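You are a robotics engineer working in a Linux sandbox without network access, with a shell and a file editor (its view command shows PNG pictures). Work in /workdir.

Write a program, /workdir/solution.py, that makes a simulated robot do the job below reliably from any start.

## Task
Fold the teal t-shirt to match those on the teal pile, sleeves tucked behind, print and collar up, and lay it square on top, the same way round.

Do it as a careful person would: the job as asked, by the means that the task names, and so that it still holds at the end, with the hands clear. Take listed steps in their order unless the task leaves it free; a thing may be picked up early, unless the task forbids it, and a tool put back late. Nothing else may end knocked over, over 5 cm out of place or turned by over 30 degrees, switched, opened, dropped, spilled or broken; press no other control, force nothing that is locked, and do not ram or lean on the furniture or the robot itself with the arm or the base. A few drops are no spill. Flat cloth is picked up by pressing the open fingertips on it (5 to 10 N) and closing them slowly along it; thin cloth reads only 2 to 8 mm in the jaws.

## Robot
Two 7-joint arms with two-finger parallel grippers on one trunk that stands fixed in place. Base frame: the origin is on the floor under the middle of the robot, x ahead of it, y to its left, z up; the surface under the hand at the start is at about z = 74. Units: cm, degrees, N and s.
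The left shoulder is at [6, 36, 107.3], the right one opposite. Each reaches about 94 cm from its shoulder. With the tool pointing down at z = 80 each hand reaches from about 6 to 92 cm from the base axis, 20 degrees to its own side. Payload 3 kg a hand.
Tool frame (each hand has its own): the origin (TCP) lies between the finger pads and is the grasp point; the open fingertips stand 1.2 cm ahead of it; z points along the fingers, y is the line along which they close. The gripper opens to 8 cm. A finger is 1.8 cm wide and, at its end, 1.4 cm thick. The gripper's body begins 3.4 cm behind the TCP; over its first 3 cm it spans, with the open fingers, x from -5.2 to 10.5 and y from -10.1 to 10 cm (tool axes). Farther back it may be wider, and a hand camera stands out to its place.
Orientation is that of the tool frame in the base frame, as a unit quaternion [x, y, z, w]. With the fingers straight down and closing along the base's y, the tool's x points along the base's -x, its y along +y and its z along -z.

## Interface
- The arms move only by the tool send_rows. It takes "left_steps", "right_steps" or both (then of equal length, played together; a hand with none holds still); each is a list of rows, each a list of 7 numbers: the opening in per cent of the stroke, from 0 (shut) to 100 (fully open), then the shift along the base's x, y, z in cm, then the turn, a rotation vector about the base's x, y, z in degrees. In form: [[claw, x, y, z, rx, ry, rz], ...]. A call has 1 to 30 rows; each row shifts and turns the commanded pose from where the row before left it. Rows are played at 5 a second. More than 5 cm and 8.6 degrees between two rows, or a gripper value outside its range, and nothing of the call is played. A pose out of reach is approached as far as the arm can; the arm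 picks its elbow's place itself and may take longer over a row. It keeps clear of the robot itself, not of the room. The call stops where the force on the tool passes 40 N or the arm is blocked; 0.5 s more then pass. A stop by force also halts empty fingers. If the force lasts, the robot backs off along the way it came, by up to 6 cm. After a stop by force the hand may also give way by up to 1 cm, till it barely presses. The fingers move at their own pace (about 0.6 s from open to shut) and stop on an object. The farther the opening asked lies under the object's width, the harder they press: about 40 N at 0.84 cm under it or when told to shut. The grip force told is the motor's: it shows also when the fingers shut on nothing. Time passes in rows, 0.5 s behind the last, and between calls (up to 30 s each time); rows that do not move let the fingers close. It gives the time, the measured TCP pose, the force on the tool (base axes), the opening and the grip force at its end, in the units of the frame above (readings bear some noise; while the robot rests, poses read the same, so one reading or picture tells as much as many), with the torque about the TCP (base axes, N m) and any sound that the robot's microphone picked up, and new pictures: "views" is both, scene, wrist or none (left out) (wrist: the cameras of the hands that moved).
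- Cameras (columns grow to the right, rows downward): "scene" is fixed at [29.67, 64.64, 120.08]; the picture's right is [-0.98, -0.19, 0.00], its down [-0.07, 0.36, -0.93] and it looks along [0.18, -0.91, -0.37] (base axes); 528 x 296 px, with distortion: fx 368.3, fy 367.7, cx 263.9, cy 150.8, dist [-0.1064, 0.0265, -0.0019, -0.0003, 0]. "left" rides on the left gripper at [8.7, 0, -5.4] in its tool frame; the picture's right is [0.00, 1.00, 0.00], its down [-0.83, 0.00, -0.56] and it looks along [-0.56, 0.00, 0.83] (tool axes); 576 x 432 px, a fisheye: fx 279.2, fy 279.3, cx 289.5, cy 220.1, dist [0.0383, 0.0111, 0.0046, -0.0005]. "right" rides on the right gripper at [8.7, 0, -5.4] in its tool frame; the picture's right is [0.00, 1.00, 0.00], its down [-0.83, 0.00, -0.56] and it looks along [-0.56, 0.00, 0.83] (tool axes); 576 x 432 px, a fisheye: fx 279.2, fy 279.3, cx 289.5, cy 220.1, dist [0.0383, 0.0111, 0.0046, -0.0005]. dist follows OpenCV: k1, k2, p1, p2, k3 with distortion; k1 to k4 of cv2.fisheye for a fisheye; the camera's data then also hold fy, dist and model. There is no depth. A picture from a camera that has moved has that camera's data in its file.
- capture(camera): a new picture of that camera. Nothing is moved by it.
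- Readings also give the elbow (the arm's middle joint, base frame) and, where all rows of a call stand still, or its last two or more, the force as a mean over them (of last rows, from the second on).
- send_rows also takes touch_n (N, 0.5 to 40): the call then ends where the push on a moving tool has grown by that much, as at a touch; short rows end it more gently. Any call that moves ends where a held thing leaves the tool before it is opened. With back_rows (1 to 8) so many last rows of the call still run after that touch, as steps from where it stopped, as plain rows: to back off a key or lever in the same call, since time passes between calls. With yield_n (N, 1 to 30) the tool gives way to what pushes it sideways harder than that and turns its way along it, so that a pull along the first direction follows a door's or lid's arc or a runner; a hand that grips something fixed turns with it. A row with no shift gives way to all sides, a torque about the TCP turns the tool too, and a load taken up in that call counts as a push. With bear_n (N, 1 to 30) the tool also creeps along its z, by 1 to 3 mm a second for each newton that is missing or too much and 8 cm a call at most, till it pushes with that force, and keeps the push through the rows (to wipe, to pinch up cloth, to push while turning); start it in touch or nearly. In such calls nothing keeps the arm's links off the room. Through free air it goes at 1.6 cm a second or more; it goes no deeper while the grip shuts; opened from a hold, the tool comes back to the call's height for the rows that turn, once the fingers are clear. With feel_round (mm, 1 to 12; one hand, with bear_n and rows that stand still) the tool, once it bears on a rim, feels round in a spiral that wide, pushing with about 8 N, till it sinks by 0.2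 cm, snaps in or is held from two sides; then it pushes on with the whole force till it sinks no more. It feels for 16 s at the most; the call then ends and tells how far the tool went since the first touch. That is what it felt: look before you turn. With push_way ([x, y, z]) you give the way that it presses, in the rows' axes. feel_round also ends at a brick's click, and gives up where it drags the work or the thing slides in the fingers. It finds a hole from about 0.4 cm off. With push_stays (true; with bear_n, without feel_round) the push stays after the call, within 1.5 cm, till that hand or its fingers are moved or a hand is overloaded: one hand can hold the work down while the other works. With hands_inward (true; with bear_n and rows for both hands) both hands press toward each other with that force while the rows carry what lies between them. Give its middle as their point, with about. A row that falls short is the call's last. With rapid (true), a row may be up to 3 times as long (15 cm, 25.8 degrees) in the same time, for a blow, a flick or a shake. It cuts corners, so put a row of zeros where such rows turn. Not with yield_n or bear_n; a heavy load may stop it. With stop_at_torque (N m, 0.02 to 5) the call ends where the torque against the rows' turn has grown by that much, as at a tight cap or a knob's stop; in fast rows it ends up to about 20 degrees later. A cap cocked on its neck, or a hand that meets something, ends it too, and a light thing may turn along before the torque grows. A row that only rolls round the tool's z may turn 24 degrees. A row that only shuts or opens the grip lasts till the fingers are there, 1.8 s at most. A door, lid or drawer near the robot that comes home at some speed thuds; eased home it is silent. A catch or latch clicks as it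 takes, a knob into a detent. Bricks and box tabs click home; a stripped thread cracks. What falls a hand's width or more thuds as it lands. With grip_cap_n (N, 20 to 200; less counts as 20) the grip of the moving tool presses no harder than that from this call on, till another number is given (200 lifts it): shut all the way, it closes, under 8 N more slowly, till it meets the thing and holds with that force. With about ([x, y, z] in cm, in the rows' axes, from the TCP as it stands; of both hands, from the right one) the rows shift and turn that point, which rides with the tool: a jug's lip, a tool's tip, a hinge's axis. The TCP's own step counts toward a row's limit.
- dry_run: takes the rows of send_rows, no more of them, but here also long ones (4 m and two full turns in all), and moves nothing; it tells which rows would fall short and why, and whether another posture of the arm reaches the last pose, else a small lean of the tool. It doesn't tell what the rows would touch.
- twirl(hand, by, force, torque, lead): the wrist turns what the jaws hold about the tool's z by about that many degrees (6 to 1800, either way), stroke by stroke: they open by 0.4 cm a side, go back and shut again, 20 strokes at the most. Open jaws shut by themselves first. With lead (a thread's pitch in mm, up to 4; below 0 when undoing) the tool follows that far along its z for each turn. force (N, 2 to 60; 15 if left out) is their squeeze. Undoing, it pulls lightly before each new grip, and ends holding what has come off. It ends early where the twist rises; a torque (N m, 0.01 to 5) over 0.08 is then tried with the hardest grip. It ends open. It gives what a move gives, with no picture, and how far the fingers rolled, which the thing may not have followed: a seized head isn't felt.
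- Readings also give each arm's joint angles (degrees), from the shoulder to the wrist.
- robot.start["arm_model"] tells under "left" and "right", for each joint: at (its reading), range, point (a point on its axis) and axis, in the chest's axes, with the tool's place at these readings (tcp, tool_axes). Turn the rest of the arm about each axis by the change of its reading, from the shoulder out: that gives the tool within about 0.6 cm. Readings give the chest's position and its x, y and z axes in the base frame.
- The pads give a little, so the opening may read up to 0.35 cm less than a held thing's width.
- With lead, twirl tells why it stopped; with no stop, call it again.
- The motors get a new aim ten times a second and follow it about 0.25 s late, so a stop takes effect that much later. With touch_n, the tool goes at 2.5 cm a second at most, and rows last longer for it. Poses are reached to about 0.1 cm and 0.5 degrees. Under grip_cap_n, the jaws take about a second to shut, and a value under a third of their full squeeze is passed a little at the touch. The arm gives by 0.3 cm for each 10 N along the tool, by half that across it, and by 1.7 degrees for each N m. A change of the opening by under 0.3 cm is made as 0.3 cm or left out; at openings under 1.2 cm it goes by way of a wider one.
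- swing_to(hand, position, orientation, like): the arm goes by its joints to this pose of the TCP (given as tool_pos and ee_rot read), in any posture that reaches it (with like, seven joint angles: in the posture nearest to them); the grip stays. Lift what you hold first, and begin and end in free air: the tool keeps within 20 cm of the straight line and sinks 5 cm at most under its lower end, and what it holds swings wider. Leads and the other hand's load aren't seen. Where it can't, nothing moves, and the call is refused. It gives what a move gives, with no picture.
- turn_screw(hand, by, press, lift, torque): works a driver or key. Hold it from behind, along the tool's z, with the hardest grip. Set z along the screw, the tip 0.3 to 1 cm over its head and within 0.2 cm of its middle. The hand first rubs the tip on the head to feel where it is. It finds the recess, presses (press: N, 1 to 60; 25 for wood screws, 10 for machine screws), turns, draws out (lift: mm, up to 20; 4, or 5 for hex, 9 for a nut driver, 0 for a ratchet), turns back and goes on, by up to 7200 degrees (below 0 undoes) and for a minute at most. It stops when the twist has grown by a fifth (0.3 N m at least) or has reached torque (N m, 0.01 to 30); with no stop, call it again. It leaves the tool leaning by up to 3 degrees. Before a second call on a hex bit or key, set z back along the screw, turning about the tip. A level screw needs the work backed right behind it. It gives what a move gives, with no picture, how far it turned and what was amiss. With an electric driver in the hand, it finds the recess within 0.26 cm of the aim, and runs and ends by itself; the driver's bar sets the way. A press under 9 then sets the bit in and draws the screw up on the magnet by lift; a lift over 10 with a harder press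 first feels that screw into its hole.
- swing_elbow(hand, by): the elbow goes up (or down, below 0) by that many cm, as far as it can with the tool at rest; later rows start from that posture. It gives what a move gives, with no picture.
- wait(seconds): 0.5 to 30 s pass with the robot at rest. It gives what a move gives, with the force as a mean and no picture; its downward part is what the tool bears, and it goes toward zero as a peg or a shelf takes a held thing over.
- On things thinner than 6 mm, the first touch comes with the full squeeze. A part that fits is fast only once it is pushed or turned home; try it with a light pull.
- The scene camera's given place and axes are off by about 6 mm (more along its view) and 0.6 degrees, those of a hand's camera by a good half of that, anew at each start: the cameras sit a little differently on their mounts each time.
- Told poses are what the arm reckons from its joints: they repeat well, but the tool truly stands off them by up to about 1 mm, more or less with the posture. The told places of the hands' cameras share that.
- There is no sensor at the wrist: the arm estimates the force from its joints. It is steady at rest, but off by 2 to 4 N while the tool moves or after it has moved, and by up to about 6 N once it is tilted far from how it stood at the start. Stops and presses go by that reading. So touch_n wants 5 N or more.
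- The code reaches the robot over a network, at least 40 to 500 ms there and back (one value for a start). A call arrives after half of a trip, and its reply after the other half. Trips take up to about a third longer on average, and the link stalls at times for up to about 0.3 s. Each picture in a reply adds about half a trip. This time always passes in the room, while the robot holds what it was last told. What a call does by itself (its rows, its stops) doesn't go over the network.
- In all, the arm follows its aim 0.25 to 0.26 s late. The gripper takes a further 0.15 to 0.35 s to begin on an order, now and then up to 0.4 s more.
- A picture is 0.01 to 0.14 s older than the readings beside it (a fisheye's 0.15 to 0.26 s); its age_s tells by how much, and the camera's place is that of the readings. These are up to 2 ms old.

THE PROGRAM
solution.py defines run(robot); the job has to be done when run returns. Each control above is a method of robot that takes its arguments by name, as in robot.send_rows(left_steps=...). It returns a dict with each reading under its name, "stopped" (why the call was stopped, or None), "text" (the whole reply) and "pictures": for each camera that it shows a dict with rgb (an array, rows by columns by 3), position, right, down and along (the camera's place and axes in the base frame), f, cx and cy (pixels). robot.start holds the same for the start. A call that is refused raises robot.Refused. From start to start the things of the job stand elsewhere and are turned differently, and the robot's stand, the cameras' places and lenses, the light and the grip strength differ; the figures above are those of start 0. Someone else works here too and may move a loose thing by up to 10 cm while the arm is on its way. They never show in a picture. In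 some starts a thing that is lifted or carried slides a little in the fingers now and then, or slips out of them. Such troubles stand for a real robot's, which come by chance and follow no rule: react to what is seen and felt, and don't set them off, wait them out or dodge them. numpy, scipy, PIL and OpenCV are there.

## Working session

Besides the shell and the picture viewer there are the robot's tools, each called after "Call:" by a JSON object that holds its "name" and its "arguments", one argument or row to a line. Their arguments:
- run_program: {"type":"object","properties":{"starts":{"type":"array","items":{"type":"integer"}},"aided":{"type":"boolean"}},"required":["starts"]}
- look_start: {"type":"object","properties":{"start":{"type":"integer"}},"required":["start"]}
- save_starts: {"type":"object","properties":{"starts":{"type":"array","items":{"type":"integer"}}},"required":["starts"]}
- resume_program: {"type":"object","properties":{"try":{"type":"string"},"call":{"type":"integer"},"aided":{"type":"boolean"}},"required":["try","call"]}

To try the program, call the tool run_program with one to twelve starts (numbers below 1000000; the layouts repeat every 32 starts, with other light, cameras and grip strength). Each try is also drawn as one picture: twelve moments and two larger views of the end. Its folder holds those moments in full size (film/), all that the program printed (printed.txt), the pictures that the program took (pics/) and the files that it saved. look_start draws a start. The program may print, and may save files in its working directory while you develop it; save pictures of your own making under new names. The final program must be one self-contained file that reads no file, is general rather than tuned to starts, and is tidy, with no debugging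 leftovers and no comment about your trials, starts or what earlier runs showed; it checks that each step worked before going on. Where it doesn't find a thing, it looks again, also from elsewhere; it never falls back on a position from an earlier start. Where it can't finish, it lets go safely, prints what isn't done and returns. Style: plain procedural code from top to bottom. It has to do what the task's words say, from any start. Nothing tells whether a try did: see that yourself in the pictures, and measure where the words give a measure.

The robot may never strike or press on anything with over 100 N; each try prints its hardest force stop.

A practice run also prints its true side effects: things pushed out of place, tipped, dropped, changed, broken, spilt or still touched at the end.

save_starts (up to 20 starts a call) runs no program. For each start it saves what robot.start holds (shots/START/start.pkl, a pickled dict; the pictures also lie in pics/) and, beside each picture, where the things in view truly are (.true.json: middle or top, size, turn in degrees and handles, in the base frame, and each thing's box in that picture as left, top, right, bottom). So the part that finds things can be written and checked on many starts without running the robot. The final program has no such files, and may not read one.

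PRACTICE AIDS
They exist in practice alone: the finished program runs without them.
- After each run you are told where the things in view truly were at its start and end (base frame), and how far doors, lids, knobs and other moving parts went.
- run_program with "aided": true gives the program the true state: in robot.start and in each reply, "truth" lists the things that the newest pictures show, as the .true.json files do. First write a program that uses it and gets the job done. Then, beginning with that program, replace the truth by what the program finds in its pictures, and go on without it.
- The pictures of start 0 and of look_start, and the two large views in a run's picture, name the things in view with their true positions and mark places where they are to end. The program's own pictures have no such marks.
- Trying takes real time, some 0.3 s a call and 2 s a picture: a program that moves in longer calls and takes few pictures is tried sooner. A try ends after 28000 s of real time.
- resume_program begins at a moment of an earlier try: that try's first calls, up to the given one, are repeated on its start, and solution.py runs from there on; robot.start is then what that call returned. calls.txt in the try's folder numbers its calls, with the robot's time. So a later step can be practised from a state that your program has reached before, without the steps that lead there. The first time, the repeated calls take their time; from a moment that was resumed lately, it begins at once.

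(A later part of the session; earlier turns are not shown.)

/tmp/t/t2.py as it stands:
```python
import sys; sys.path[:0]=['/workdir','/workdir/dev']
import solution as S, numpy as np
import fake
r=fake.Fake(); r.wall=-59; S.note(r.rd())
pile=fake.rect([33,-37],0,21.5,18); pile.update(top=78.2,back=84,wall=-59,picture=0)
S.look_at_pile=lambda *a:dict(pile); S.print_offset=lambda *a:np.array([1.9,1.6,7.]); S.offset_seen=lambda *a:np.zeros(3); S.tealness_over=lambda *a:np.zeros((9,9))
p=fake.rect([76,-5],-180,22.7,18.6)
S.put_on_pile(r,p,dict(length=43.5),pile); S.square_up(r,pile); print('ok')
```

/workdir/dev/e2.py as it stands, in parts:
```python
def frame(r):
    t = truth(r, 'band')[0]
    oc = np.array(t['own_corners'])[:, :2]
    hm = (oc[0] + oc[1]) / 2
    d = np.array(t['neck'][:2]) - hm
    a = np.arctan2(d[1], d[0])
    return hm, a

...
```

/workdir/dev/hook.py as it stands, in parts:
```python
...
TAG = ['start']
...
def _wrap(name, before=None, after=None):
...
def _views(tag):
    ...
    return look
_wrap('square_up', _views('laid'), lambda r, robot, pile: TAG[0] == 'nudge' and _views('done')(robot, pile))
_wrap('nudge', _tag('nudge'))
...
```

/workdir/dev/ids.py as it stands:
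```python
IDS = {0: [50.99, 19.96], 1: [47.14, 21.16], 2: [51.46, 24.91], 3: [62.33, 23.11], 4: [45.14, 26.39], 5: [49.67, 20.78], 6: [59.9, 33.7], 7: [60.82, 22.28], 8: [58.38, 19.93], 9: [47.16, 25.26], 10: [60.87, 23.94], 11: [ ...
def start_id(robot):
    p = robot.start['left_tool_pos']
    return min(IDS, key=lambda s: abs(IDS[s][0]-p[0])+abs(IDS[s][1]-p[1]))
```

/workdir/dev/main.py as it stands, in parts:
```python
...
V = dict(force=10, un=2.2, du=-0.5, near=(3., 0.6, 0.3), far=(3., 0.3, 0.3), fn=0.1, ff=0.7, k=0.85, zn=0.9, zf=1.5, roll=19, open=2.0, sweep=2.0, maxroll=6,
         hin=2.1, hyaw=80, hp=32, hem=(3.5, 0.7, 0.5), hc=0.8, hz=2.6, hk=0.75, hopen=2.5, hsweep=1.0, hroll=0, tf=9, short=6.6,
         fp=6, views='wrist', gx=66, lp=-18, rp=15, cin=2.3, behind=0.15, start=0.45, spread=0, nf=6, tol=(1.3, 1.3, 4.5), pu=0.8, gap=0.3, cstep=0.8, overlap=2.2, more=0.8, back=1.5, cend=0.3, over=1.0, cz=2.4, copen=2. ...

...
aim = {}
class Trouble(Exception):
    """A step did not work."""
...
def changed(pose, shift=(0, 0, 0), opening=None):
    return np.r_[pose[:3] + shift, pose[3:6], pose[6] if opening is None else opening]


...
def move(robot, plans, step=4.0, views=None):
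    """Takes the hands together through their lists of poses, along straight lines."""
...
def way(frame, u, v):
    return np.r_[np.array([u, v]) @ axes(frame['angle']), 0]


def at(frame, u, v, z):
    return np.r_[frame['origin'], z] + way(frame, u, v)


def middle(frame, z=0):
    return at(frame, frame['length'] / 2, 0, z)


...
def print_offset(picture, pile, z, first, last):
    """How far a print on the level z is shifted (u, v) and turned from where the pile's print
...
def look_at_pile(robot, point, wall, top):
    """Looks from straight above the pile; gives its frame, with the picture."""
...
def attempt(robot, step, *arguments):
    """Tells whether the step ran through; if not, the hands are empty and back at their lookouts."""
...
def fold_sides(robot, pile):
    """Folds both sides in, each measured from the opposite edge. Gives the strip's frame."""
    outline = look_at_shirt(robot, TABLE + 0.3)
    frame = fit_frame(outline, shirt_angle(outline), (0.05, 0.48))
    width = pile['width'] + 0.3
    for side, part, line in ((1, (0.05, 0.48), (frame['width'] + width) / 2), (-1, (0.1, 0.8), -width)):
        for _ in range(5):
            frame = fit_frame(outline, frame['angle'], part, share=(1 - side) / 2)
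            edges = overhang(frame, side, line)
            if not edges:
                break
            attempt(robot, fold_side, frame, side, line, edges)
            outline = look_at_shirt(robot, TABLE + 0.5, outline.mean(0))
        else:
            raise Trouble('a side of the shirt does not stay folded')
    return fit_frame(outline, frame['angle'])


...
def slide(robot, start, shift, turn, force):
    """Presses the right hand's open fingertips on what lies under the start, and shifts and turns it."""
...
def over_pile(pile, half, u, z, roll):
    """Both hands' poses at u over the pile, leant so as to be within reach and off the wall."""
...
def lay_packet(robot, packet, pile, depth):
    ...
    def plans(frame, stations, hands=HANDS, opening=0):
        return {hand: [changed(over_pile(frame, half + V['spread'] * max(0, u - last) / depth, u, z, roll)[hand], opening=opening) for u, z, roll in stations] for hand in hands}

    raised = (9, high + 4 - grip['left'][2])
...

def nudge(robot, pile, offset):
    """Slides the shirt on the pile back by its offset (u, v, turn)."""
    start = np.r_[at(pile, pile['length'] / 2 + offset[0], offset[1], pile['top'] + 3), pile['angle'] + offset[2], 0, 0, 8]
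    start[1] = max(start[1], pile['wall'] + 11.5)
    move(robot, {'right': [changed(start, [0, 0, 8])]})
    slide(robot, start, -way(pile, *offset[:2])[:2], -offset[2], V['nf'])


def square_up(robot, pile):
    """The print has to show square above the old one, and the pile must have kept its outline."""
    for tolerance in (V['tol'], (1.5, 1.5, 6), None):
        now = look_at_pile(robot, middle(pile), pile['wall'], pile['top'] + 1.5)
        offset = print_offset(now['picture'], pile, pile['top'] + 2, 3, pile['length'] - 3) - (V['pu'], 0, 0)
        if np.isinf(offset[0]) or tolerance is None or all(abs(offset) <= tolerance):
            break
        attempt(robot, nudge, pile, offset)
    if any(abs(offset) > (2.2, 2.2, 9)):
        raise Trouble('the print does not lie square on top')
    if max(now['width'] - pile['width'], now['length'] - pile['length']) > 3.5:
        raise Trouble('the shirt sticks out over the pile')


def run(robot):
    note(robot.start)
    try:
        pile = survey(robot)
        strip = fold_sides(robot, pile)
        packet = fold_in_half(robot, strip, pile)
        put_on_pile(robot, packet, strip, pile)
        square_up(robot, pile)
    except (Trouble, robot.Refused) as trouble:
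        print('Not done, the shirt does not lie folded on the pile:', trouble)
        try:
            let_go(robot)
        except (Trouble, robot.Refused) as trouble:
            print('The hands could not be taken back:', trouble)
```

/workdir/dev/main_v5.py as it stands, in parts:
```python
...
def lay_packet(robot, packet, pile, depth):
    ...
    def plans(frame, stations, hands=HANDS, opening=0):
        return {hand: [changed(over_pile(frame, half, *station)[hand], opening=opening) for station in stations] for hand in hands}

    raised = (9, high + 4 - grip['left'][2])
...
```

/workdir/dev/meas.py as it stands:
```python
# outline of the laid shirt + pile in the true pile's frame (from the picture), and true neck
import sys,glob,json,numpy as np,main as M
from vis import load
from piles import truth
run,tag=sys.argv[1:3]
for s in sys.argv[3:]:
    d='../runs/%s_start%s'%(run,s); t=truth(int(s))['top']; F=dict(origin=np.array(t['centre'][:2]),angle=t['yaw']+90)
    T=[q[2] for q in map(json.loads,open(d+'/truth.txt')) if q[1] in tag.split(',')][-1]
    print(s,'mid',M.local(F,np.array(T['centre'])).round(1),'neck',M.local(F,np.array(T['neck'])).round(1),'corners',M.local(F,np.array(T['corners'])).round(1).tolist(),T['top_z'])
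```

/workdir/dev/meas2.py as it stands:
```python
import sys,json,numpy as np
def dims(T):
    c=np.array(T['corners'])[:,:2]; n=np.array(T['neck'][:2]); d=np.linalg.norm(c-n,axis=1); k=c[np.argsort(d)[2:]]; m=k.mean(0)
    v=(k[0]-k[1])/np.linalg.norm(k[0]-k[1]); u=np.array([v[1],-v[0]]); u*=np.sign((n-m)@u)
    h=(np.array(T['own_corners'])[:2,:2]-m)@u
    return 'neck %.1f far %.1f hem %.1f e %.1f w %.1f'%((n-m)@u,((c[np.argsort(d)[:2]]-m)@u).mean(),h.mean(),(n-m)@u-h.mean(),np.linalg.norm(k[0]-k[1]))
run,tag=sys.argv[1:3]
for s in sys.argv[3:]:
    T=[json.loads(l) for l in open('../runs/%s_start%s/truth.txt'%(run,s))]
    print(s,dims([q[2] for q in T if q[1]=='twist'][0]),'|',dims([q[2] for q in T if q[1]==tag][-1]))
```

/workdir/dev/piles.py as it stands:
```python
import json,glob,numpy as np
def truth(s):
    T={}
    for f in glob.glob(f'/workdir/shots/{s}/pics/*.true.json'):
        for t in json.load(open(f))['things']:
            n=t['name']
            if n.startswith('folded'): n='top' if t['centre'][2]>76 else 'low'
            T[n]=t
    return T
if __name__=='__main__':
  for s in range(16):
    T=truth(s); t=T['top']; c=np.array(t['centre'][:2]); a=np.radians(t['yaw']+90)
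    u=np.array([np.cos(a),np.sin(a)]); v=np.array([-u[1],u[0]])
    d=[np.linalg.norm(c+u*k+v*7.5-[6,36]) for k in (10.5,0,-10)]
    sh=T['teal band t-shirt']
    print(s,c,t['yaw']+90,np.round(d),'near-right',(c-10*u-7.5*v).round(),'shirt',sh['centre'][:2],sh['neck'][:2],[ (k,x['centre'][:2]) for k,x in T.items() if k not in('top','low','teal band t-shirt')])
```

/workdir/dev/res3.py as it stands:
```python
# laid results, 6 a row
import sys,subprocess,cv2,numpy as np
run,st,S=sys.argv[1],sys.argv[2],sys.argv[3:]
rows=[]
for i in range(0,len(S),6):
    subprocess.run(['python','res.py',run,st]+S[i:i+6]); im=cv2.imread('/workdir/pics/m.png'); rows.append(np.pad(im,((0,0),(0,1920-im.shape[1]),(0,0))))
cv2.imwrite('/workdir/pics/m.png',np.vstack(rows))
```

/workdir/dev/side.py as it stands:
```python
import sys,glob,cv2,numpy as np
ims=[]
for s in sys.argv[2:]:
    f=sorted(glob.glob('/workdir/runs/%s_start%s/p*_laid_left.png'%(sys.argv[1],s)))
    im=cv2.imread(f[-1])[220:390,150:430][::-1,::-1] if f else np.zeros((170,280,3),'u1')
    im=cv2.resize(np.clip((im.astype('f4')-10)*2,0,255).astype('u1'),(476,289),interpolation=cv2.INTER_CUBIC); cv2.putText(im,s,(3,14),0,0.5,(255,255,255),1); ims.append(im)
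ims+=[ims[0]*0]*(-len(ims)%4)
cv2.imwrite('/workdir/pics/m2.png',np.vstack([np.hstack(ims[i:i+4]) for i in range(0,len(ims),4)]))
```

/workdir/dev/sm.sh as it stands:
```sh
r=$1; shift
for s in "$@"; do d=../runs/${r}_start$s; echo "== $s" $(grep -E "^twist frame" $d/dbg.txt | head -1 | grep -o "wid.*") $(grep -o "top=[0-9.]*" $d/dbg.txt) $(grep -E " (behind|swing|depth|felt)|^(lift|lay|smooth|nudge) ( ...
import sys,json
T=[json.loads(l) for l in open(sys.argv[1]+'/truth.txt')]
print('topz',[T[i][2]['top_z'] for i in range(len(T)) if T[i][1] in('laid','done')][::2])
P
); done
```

```bash
cd /workdir/dev; cp main.py main_v6.py; python - <<'E'
s=open('main.py').read()
def rep(a,b):
    global s
    assert s.count(a)==1,a
    s=s.replace(a,b)
rep("(frame['width'] + width) / 2)","(frame['width'] + width) / 2 + 0.55)")
rep("""        return {hand: [changed(over_pile(frame, half + V['spread'] * max(0, u - last) / depth, u, z, roll)[hand], opening=opening) for u, z, roll in stations] for hand in hands}
""","""        return {hand: [changed(over_pile(frame, half, *station)[hand], opening=opening) for station in stations] for hand in hands}
""")
rep("spread=0, ","stroke=((14.5, 3.4), (17.5, 2.2), (23, 1.7)), gain=1.5, ")
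a=s.index('def nudge('); b=s.index('def run(')
s=s[:a]+'''def on_pile(pile, u, v, z, turn=0):
    """The pose of the open right hand at that height above the pile, off the wall."""
    pose = np.r_[at(pile, u, v, pile['top'] + z), pile['angle'] + turn, 0, 0, 8]
    pose[1] = max(pose[1], pile['wall'] + 11.5)
    return pose


def look_at_result(robot, pile):
    """The offset (u, v, turn) of the shirt on the pile, and how much the pile's outline has grown."""
    now = look_at_pile(robot, middle(pile), pile['wall'], pile['top'] + 1.5)
    offset = print_offset(now['picture'], pile, pile['top'] + 2, 3, pile['length'] - 3) - (V['pu'], 0, 0)
    if np.isinf(offset[0]):
        raise Trouble('the print does not show on top of the pile')
    return offset, max(now['width'] - pile['width'], now['length'] - pile['length'])


def stroke_collar(robot, pile, offset):
    """Brushes the collar flat with the open fingertips, without pressing on the shirt."""
    path = [on_pile(pile, u + offset[0], offset[1], z) for u, z in V['stroke']]
    move(robot, {'right': [changed(path[0], [0, 0, 8]), changed(path[0], [0, 0, 1])]})
    move(robot, {'right': [*path, changed(path[-1], way(pile, 1, 0) + [0, 0, 3])]}, 1.0)
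    move(robot, {'right': [changed(aim['right'], [0, 0, 10])]})


def nudge(robot, pile, offset):
    """Slides the shirt back by its offset; the cloth follows only part of the hand's way."""
    start = on_pile(pile, pile['length'] / 2 + offset[0], offset[1], 3, offset[2])
    move(robot, {'right': [changed(start, [0, 0, 8])]})
    back = -offset - np.clip(offset / 2, (-0.7, -0.7, -3), (0.7, 0.7, 3))
    slide(robot, start, way(pile, *back[:2])[:2], back[2], V['nf'])


def tidy(robot, pile):
    """Flattens the collar and squares the shirt up with the pile."""
    offset, growth = look_at_result(robot, pile)
    attempt(robot, stroke_collar, pile, offset)
    offset, growth = look_at_result(robot, pile)
    for _ in range(2):
        if any(abs(offset) > V['tol']):
            attempt(robot, nudge, pile, offset)
            offset, growth = look_at_result(robot, pile)
    if any(abs(offset) > (2.2, 2.2, 9)) or growth > 3.5:
        raise Trouble('the shirt does not lie square on the pile')


'''+s[b:]
rep("square_up(robot, pile)\n","tidy(robot, pile)\n")
rep("tol=(1.3, 1.3, 4.5)","tol=(1.2, 1.3, 5)")
open('main.py','w').write(s)
h=open('hook.py').read()
h=h.replace("_wrap('square_up', _views('laid'), lambda r, robot, pile: TAG[0] == 'nudge' and _views('done')(robot, pile))","_wrap('tidy', _views('laid'), lambda r, robot, pile: _views('done')(robot, pile))")
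open('hook.py','w').write(h)
E
cat > v.py <<'E'
VARIANTS = {}
for _s in (5, 2, 14, 3): VARIANTS[_s] = dict()
for _s in (4, 11, 13, 10): VARIANTS[_s] = dict(stroke=((15, 3.0), (17, 1.8), (23, 1.2)))
for _s in (7, 15, 6, 0): VARIANTS[_s] = dict(stroke=((14.5, 3.6), (17.5, 2.7), (23, 2.2)), more=2.5)
E
cat main.py ids.py v.py hook.py > ../solution.py; cd /tmp/t; sed -i 's/square_up/tidy/' t2.py; python t2.py; sed -i "s/_laid_left.png'%(sys.argv\[1\],s)/_%s_left.png'%(sys.argv[1],s,__import__('os').environ.get('T','laid'))/" /workdir/dev/side.py
```

```text
ok
```

Call:
{"name": "run_program", "arguments": {
  "starts": [5,2,14,3,4,11,13,10,7,15,6,0],
  "aided": true
}}

```text
start 5: the program ran to its end; ended at 205 s after 65 calls; force stops 0; side effects: none; picture: runs/021_start5/film.png
truly, at the start (base frame, cm): teal band t-shirt middle [55.9, 3.4, 74.2], its own corners (two of the hem, then the upper outer ends) [[37.6, -18.6, 74.2], [29.3, 13.7, 74.2], [60.7, 30.7, 74.3], [73.3, -18.2, 74.3]], the middle of its top edge [75.5, 8.4, 74.2], 100% lying open; folded teal t-shirt middle [40.5, -34.1, 77.1], turned -92.0 degrees; folded teal t-shirt middle [41.5, -34.0, 75.0], turned -95.0 degrees; cleaning caddy middle [45.6, 49.0, 75.3], turned -90.0 degrees
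truly, at the end (base frame, cm): teal band t-shirt middle [40.9, -34.4, 79.4], its own corners (two of the hem, then the upper outer ends) [[50.0, -31.8, 79.7], [49.4, -36.9, 79.9], [42.6, -29.5, 79.5], [42.9, -39.5, 79.2]], the middle of its top edge [51.5, -34.9, 79.6], 26% lying open; folded teal t-shirt middle [40.5, -34.1, 77.1], turned -92.0 degrees; folded teal t-shirt middle [41.5, -34.0, 75.0], turned -95.0 degrees

start 2: the program ran to its end; ended at 198 s after 65 calls; force stops 0; side effects: none; picture: runs/021_start2/film.png
truly, at the start (base frame, cm): teal band t-shirt middle [54.9, 1.9, 74.2], its own corners (two of the hem, then the upper outer ends) [[29.5, -11.0, 74.2], [34.6, 21.9, 74.2], [70.1, 25.1, 74.3], [62.4, -24.8, 74.3]], the middle of its top edge [74.9, -1.2, 74.2], 100% lying open; folded teal t-shirt middle [44.0, -42.3, 77.1], turned -97.0 degrees; cleaning caddy middle [45.6, 49.0, 75.3], turned -90.0 degrees; folded teal t-shirt middle [45.0, -42.6, 75.0], turned -99.0 degrees
truly, at the end (base frame, cm): teal band t-shirt middle [44.3, -42.9, 79.3], its own corners (two of the hem, then the upper outer ends) [[54.8, -40.1, 79.2], [53.4, -46.9, 79.1], [45.8, -38.0, 80.1], [46.0, -48.0, 79.1]], the middle of its top edge [55.1, -43.5, 79.3], 28% lying open; folded teal t-shirt middle [44.0, -42.3, 77.1], turned -97.0 degrees; folded teal t-shirt middle [45.0, -42.6, 75.0], turned -99.0 degrees

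start 14: the program ran to its end; ended at 205 s after 72 calls; force stops 1, the hardest at 40 N; side effects: none; picture: runs/021_start14/film.png
truly, at the start (base frame, cm): teal band t-shirt middle [51.4, 3.6, 74.2], its own corners (two of the hem, then the upper outer ends) [[28.8, -13.7, 74.2], [27.7, 19.5, 74.2], [62.0, 29.2, 74.2], [63.7, -21.2, 74.3]], the middle of its top edge [71.7, 4.3, 74.2], 100% lying open; folded teal t-shirt middle [39.3, -38.9, 77.1], turned -81.0 degrees; folded teal t-shirt middle [40.4, -37.8, 75.0], turned -83.0 degrees; cleaning caddy middle [45.5, 49.0, 75.3], turned -90.0 degrees
truly, at the end (base frame, cm): teal band t-shirt middle [39.3, -38.6, 79.4], its own corners (two of the hem, then the upper outer ends) [[48.1, -34.3, 80.2], [48.5, -40.6, 79.8], [39.8, -33.2, 79.7], [41.8, -42.2, 79.0]], the middle of its top edge [49.7, -36.5, 79.8], 26% lying open; folded teal t-shirt middle [39.3, -38.9, 77.1], turned -81.0 degrees; folded teal t-shirt middle [40.4, -37.8, 75.0], turned -83.0 degrees

start 3: the program ran to its end; ended at 213 s after 66 calls; force stops 1, the hardest at 40 N; side effects: none; picture: runs/021_start3/film.png
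truly, at the start (base frame, cm): teal band t-shirt middle [53.7, 6.5, 74.2], its own corners (two of the hem, then the upper outer ends) [[35.5, -15.5, 74.2], [27.1, 16.7, 74.2], [58.4, 33.8, 74.3], [71.2, -15.0, 74.3]], the middle of its top edge [73.3, 11.6, 74.2], 100% lying open; folded teal t-shirt middle [43.5, -38.2, 77.1], turned -103.0 degrees; folded teal t-shirt middle [44.4, -38.2, 75.0], turned -105.0 degrees; cleaning caddy middle [45.5, 49.0, 75.3], turned -90.0 degrees
truly, at the end (base frame, cm): teal band t-shirt middle [43.0, -38.0, 79.4], its own corners (two of the hem, then the upper outer ends) [[52.0, -37.4, 79.9], [51.1, -42.8, 80.1], [46.2, -33.8, 79.8], [43.4, -42.4, 79.0]], the middle of its top edge [53.2, -41.6, 78.9], 27% lying open; folded teal t-shirt middle [43.5, -38.2, 77.1], turned -103.0 degrees; folded teal t-shirt middle [44.4, -38.2, 75.0], turned -105.0 degrees

start 4: the program ran to its end; ended at 222 s after 66 calls; force stops 1, the hardest at 45 N; side effects: none; picture: runs/021_start4/film.png
truly, at the start (base frame, cm): teal band t-shirt middle [59.2, 11.0, 74.2], its own corners (two of the hem, then the upper outer ends) [[32.1, 2.1, 74.2], [42.1, 33.9, 74.2], [77.7, 31.7, 74.3], [62.6, -16.5, 74.3]], the middle of its top edge [78.5, 5.0, 74.2], 100% lying open; folded teal t-shirt middle [51.9, -34.7, 77.1], turned -106.0 degrees; folded teal t-shirt middle [52.9, -34.6, 75.0], turned -109.0 degrees; cleaning caddy middle [50.5, 54.0, 75.3], turned -90.0 degrees
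truly, at the end (base frame, cm): teal band t-shirt middle [51.8, -34.5, 79.4], its own corners (two of the hem, then the upper outer ends) [[62.2, -33.6, 79.0], [59.6, -40.8, 79.1], [54.4, -31.5, 79.6], [52.1, -39.1, 79.2]], the middle of its top edge [62.3, -38.2, 78.3], 28% lying open; folded teal t-shirt middle [51.9, -34.7, 77.1], turned -106.0 degrees; folded teal t-shirt middle [52.9, -34.6, 75.0], turned -109.0 degrees

start 11: the program ran to its end; ended at 203 s after 64 calls; force stops 0; side effects: none; picture: runs/021_start11/film.png
truly, at the start (base frame, cm): teal band t-shirt middle [52.3, 6.1, 74.2], its own corners (two of the hem, then the upper outer ends) [[30.0, -11.7, 74.2], [28.4, 21.6, 74.2], [62.6, 31.8, 74.3], [65.0, -18.6, 74.3]], the middle of its top edge [72.6, 7.0, 74.2], 100% lying open; folded teal t-shirt middle [43.8, -38.0, 77.1], turned -82.0 degrees; folded teal t-shirt middle [44.9, -37.0, 75.0], turned -85.0 degrees; cleaning caddy middle [45.5, 49.0, 75.3], turned -90.0 degrees
truly, at the end (base frame, cm): teal band t-shirt middle [43.2, -38.1, 79.4], its own corners (two of the hem, then the upper outer ends) [[51.1, -35.2, 79.2], [52.7, -40.5, 79.0], [45.3, -33.0, 79.8], [45.1, -43.2, 79.1]], the middle of its top edge [54.6, -37.0, 78.3], 27% lying open; folded teal t-shirt middle [43.8, -38.0, 77.1], turned -82.0 degrees; folded teal t-shirt middle [44.9, -37.0, 75.0], turned -85.0 degrees

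start 13: the program ran to its end; ended at 248 s after 80 calls; force stops 0; side effects: none; picture: runs/021_start13/film.png
truly, at the start (base frame, cm): teal band t-shirt middle [53.0, 0.6, 74.2], its own corners (two of the hem, then the upper outer ends) [[29.7, -15.8, 74.2], [30.1, 17.5, 74.2], [64.8, 25.7, 74.3], [64.2, -24.8, 74.3]], the middle of its top edge [73.3, 0.3, 74.2], 100% lying open; cleaning caddy middle [50.6, 44.0, 75.3], turned -90.0 degrees; folded teal t-shirt middle [52.0, -49.9, 77.1], turned -80.0 degrees; folded teal t-shirt middle [53.1, -48.7, 75.0], turned -83.0 degrees
truly, at the end (base frame, cm): teal band t-shirt middle [51.9, -50.4, 79.3], its own corners (two of the hem, then the upper outer ends) [[60.1, -45.3, 79.1], [61.3, -51.8, 79.0], [53.2, -45.3, 79.6], [55.2, -54.2, 79.0]], the middle of its top edge [62.5, -48.6, 80.1], 27% lying open; folded teal t-shirt middle [52.0, -49.9, 77.1], turned -80.0 degrees; folded teal t-shirt middle [53.1, -48.7, 75.0], turned -83.0 degrees

start 10: the program ran to its end; ended at 194 s after 65 calls; force stops 0; side effects: none; picture: runs/021_start10/film.png
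truly, at the start (base frame, cm): teal band t-shirt middle [53.9, 6.6, 74.2], its own corners (two of the hem, then the upper outer ends) [[27.7, -4.8, 74.2], [34.8, 27.8, 74.2], [70.5, 28.8, 74.3], [59.7, -20.5, 74.3]], the middle of its top edge [73.7, 2.3, 74.2], 100% lying open; folded teal t-shirt middle [38.8, -37.0, 77.1], turned -86.0 degrees; folded teal t-shirt middle [40.0, -36.3, 75.0], turned -89.0 degrees; cleaning caddy middle [45.5, 49.0, 75.3], turned -90.0 degrees
truly, at the end (base frame, cm): teal band t-shirt middle [37.9, -36.0, 79.7], its own corners (two of the hem, then the upper outer ends) [[50.0, -33.7, 80.5], [47.6, -40.9, 79.0], [38.5, -32.2, 80.4], [36.2, -40.7, 81.1]], the middle of its top edge [47.9, -35.5, 79.9], 25% lying open; folded teal t-shirt middle [38.8, -37.0, 77.1], turned -86.0 degrees; folded teal t-shirt middle [40.0, -36.3, 75.0], turned -89.0 degrees

start 7: the program ran to its end; ended at 215 s after 73 calls; force stops 2, the hardest at 40 N; side effects: none; picture: runs/021_start7/film.png
truly, at the start (base frame, cm): teal band t-shirt middle [55.0, 4.9, 74.2], its own corners (two of the hem, then the upper outer ends) [[29.7, -8.2, 74.2], [34.5, 24.7, 74.2], [70.0, 28.3, 74.3], [62.7, -21.7, 74.3]], the middle of its top edge [75.1, 2.0, 74.2], 100% lying open; folded teal t-shirt middle [43.4, -36.1, 77.1], turned -99.0 degrees; folded teal t-shirt middle [44.4, -36.4, 75.0], turned -101.0 degrees; cleaning caddy middle [45.5, 49.0, 75.3], turned -90.0 degrees
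truly, at the end (base frame, cm): teal band t-shirt middle [42.8, -36.3, 79.5], its own corners (two of the hem, then the upper outer ends) [[53.9, -34.4, 79.3], [51.8, -41.4, 79.1], [44.3, -32.2, 79.9], [40.9, -39.2, 79.3]], the middle of its top edge [52.2, -38.7, 78.8], 26% lying open; folded teal t-shirt middle [43.4, -36.1, 77.1], turned -99.0 degrees; folded teal t-shirt middle [44.4, -36.4, 75.0], turned -101.0 degrees

start 15: the program ran to its end; ended at 204 s after 66 calls; force stops 1, the hardest at 40 N; side effects: none; picture: runs/021_start15/film.png
truly, at the start (base frame, cm): teal band t-shirt middle [52.6, 9.0, 74.2], its own corners (two of the hem, then the upper outer ends) [[31.4, -10.1, 74.2], [27.8, 23.1, 74.2], [61.3, 35.3, 74.3], [66.7, -14.9, 74.3]], the middle of its top edge [72.8, 11.1, 74.2], 100% lying open; folded teal t-shirt middle [44.1, -34.3, 77.1], turned -99.0 degrees; folded teal t-shirt middle [45.1, -34.6, 75.0], turned -101.0 degrees; cleaning caddy middle [45.6, 54.0, 75.3], turned -90.0 degrees
truly, at the end (base frame, cm): teal band t-shirt middle [43.4, -34.5, 79.4], its own corners (two of the hem, then the upper outer ends) [[52.9, -32.9, 79.8], [51.3, -37.6, 79.1], [47.3, -29.9, 79.5], [44.7, -40.0, 79.2]], the middle of its top edge [54.6, -35.8, 78.5], 27% lying open; folded teal t-shirt middle [44.1, -34.3, 77.1], turned -99.0 degrees; folded teal t-shirt middle [45.1, -34.6, 75.0], turned -101.0 degrees

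start 6: the program ran to its end; ended at 217 s after 64 calls; force stops 0; side effects: none; picture: runs/021_start6/film.png
truly, at the start (base frame, cm): teal band t-shirt middle [48.8, 5.6, 74.2], its own corners (two of the hem, then the upper outer ends) [[25.1, -10.3, 74.2], [26.2, 23.0, 74.2], [61.1, 30.5, 74.3], [59.5, -20.0, 74.3]], the middle of its top edge [69.1, 5.0, 74.2], 100% lying open; folded teal t-shirt middle [52.2, -35.4, 77.1], turned -84.0 degrees; folded teal t-shirt middle [53.4, -34.6, 75.0], turned -87.0 degrees; cleaning caddy middle [45.5, 54.0, 75.3], turned -90.0 degrees
truly, at the end (base frame, cm): teal band t-shirt middle [51.4, -35.2, 79.4], its own corners (two of the hem, then the upper outer ends) [[61.2, -30.9, 79.4], [61.5, -36.8, 79.2], [53.3, -29.2, 80.3], [52.5, -40.9, 79.1]], the middle of its top edge [62.1, -34.0, 79.1], 26% lying open; folded teal t-shirt middle [52.4, -35.1, 77.1], turned -83.0 degrees; folded teal t-shirt middle [53.5, -34.3, 75.0], turned -86.0 degrees

start 0: the program ran to its end; ended at 200 s after 66 calls; force stops 1, the hardest at 40 N; side effects: none; picture: runs/021_start0/film.png
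truly, at the start (base frame, cm): teal band t-shirt middle [52.3, 1.8, 74.2], its own corners (two of the hem, then the upper outer ends) [[31.8, -18.1, 74.2], [27.0, 14.9, 74.2], [60.0, 28.5, 74.3], [67.4, -21.5, 74.3]], the middle of its top edge [72.4, 4.8, 74.2], 100% lying open; folded teal t-shirt middle [47.7, -47.4, 77.1], turned -72.0 degrees; cleaning caddy middle [45.5, 44.0, 75.3], turned -90.0 degrees; folded teal t-shirt middle [48.6, -46.3, 75.0], turned -74.0 degrees
truly, at the end (base frame, cm): teal band t-shirt middle [47.5, -47.8, 79.4], its own corners (two of the hem, then the upper outer ends) [[56.2, -41.3, 79.5], [56.5, -47.8, 79.5], [46.4, -43.5, 80.6], [51.3, -51.5, 79.1]], the middle of its top edge [57.2, -44.2, 79.6], 27% lying open; folded teal t-shirt middle [47.7, -47.4, 77.1], turned -72.0 degrees; folded teal t-shirt middle [48.6, -46.3, 75.0], turned -74.0 degrees
```

```bash
cd /workdir/dev; S="5 2 14 3 4 11 13 10 7 15 6 0"; bash sm.sh 021 $S; python meas2.py 021 done $S; python meas.py 021 laid,done $S; python res3.py 021 laid,done $S >/dev/null; T=done python side.py 021 $S
```

```text
== 5 wid=18.3 len=23.9 top=78.5 depth 7.2 pinch l1.05 r0.99 ok print -1.0 -0.0 1.5 print 1.8 -0.1 3.0 print 1.8 -0.2 1.5 topz [81.8, 81.8]
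== 2 wid=19.2 len=23.8 top=77.9 depth 6.0 pinch l0.70 r1.12 ok print 0.2 -0.4 1.5 print 1.8 -0.8 1.5 print 1.8 -0.8 1.5 topz [81.3, 81.3]
== 14 wid=19.1 len=24.6 top=78.1 depth 7.4 pinch l1.08 r0.90 ok print -0.6 -0.2 1.5 print 2.2 0.3 -1.5 print 2.4 0.4 0.0 print 1.0 0.2 0.0 topz [81.9, 81.9]
== 3 wid=18.5 len=23.9 top=78.5 depth 6.4 pinch l0.84 r0.84 ok print 0.2 0.0 0.0 print 1.2 -0.7 -3.0 print 1.2 -0.7 -3.0 topz [81.8, 81.6]
== 4 wid=19.0 len=23.8 top=78.3 depth 6.3 pinch l0.85 r0.85 ok print -0.8 -0.4 1.5 print 1.4 -0.3 -3.0 print 1.6 -0.3 -3.0 topz [81.9, 81.5]
== 11 wid=18.6 len=24.4 top=77.9 depth 7.4 pinch l0.86 r0.97 ok print -0.0 0.2 1.5 print 1.2 0.2 0.0 print 1.8 -0.0 -1.5 topz [82.0, 82.0]
== 13 wid=18.6 len=24.2 top=78.3 depth 7.5 pinch l0.86 r0.92 ok swing 15.0 print -0.4 0.2 1.5 print 1.0 -0.3 6.0 print 1.6 -0.2 6.0 print 1.4 -0.3 6.0 print 1.2 -0.3 4.5 topz [82.8, 81.4]
== 10 wid=18.4 len=23.2 top=78.5 depth 5.0 pinch l0.85 r0.71 ok print -0.2 0.4 1.5 print -0.8 0.8 -3.0 print -0.3 0.8 -4.5 topz [82.4, 82.3]
== 7 wid=18.9 len=23.1 top=78.3 depth 5.0 pinch l0.55 r0.73 ok print 0.2 0.6 1.5 print -0.8 -1.2 -1.5 print -0.8 -1.2 -1.5 print 0.2 -0.4 -1.5 topz [82.5, 82.1]
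== 15 wid=18.0 len=24.7 top=77.9 depth 7.6 pinch l0.82 r0.95 ok print -0.2 -0.2 1.5 print 1.4 -0.2 1.5 print 1.6 -0.2 1.5 topz [81.5, 81.5]
== 6 wid=18.5 len=23.9 top=78.1 depth 5.2 pinch l0.66 r0.75 ok print 0.2 0.0 0.0 print 0.0 -0.4 0.0 print 0.0 -0.4 0.0 topz [81.7, 81.7]
== 0 wid=18.9 len=24.1 top=78.1 depth 6.5 pinch l0.82 r0.81 ok print 0.2 -0.2 1.5 print 1.0 -0.4 0.0 print 1.0 -0.4 0.0 topz [81.9, 81.7]
5 neck 22.4 far 21.7 hem 18.5 e 3.9 w 18.7 | neck 19.3 far 18.9 hem 17.5 e 1.8 w 19.0
2 neck 22.0 far 21.2 hem 19.1 e 2.9 w 18.8 | neck 20.3 far 19.8 hem 19.3 e 1.0 w 19.1
14 neck 22.2 far 21.5 hem 18.4 e 3.8 w 18.9 | neck 19.4 far 19.2 hem 17.9 e 1.5 w 18.9
3 neck 22.5 far 21.8 hem 18.6 e 3.9 w 18.7 | neck 20.0 far 19.9 hem 18.1 e 1.9 w 19.0
4 neck 22.3 far 21.4 hem 18.4 e 3.9 w 18.8 | neck 20.5 far 19.9 hem 18.9 e 1.6 w 19.1
11 neck 22.3 far 21.5 hem 17.9 e 4.4 w 18.7 | neck 20.7 far 20.7 hem 17.9 e 2.8 w 18.8
13 neck 22.6 far 22.1 hem 18.0 e 4.6 w 18.9 | neck 20.0 far 19.3 hem 18.3 e 1.7 w 19.1
10 neck 20.7 far 20.2 hem 19.7 e 1.0 w 17.7 | neck 18.5 far 19.4 hem 19.3 e -0.8 w 17.7
7 neck 21.0 far 20.3 hem 19.3 e 1.7 w 18.6 | neck 18.5 far 19.3 hem 19.0 e -0.5 w 18.6
15 neck 22.6 far 22.1 hem 18.1 e 4.5 w 18.8 | neck 20.6 far 20.5 hem 18.1 e 2.6 w 18.9
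6 neck 21.5 far 21.1 hem 18.8 e 2.8 w 17.7 | neck 20.0 far 19.3 hem 19.3 e 0.7 w 17.7
0 neck 22.1 far 21.4 hem 19.0 e 3.1 w 18.9 | neck 19.6 far 19.6 hem 18.7 e 0.9 w 18.7
5 mid [ 0.4 -0.3] neck [11.  -0.4] corners [[-9.0, 9.0], [-7.7, -10.0], [11.2, -8.0], [9.8, 9.2]] 81.8
2 mid [ 0.4 -0.6] neck [11.2  0.2] corners [[-8.9, -10.5], [11.0, -9.0], [10.3, 9.1], [-9.4, 8.6]] 81.3
14 mid [0.  0.3] neck [10.6  0.7] corners [[-8.4, 9.8], [-9.1, -9.1], [10.0, -8.1], [10.9, 8.5]] 81.9
3 mid [-0.5  0.1] neck [10.2 -1.1] corners [[-9.8, -9.3], [10.0, -8.4], [10.2, 7.7], [-9.8, 9.6]] 81.6
4 mid [-0.2  0.2] neck [11.  -0.5] corners [[-9.4, -9.2], [9.9, -8.9], [10.8, 8.5], [-9.7, 9.9]] 81.5
11 mid [-0.6 -0. ] neck [10.8 -0.5] corners [[-9.6, 9.5], [-10.2, -9.3], [10.7, -8.2], [11.0, 7.1]] 82.0
13 mid [-0.2 -0.5] neck [10.6 -0.5] corners [[-10.6, 8.6], [-8.5, -10.4], [10.3, -8.4], [9.1, 9.2]] 81.4
10 mid [-0.8  1.1] neck [9.2 0.9] corners [[-9.2, -7.5], [8.1, -8.2], [12.1, 6.9], [-9.4, 10.2]] 82.3
7 mid [-0.6 -0.3] neck [ 9.1 -1.2] corners [[-9.8, -9.3], [9.3, -10.5], [10.5, 7.3], [-9.0, 9.2]] 82.1
15 mid [-0.7 -0.3] neck [10.6  0.2] corners [[-9.9, -9.9], [10.8, -8.1], [10.2, 7.5], [-10.1, 9.0]] 81.5
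6 mid [-0.8  0.3] neck [10.   0.4] corners [[-9.8, 9.4], [-10.3, -8.4], [8.8, -8.8], [9.7, 8.9]] 81.7
0 mid [-0.3 -0.3] neck [10.   0.1] corners [[-9.2, 9.0], [-10.0, -9.7], [10.1, -7.9], [10.0, 8.6]] 81.7
```

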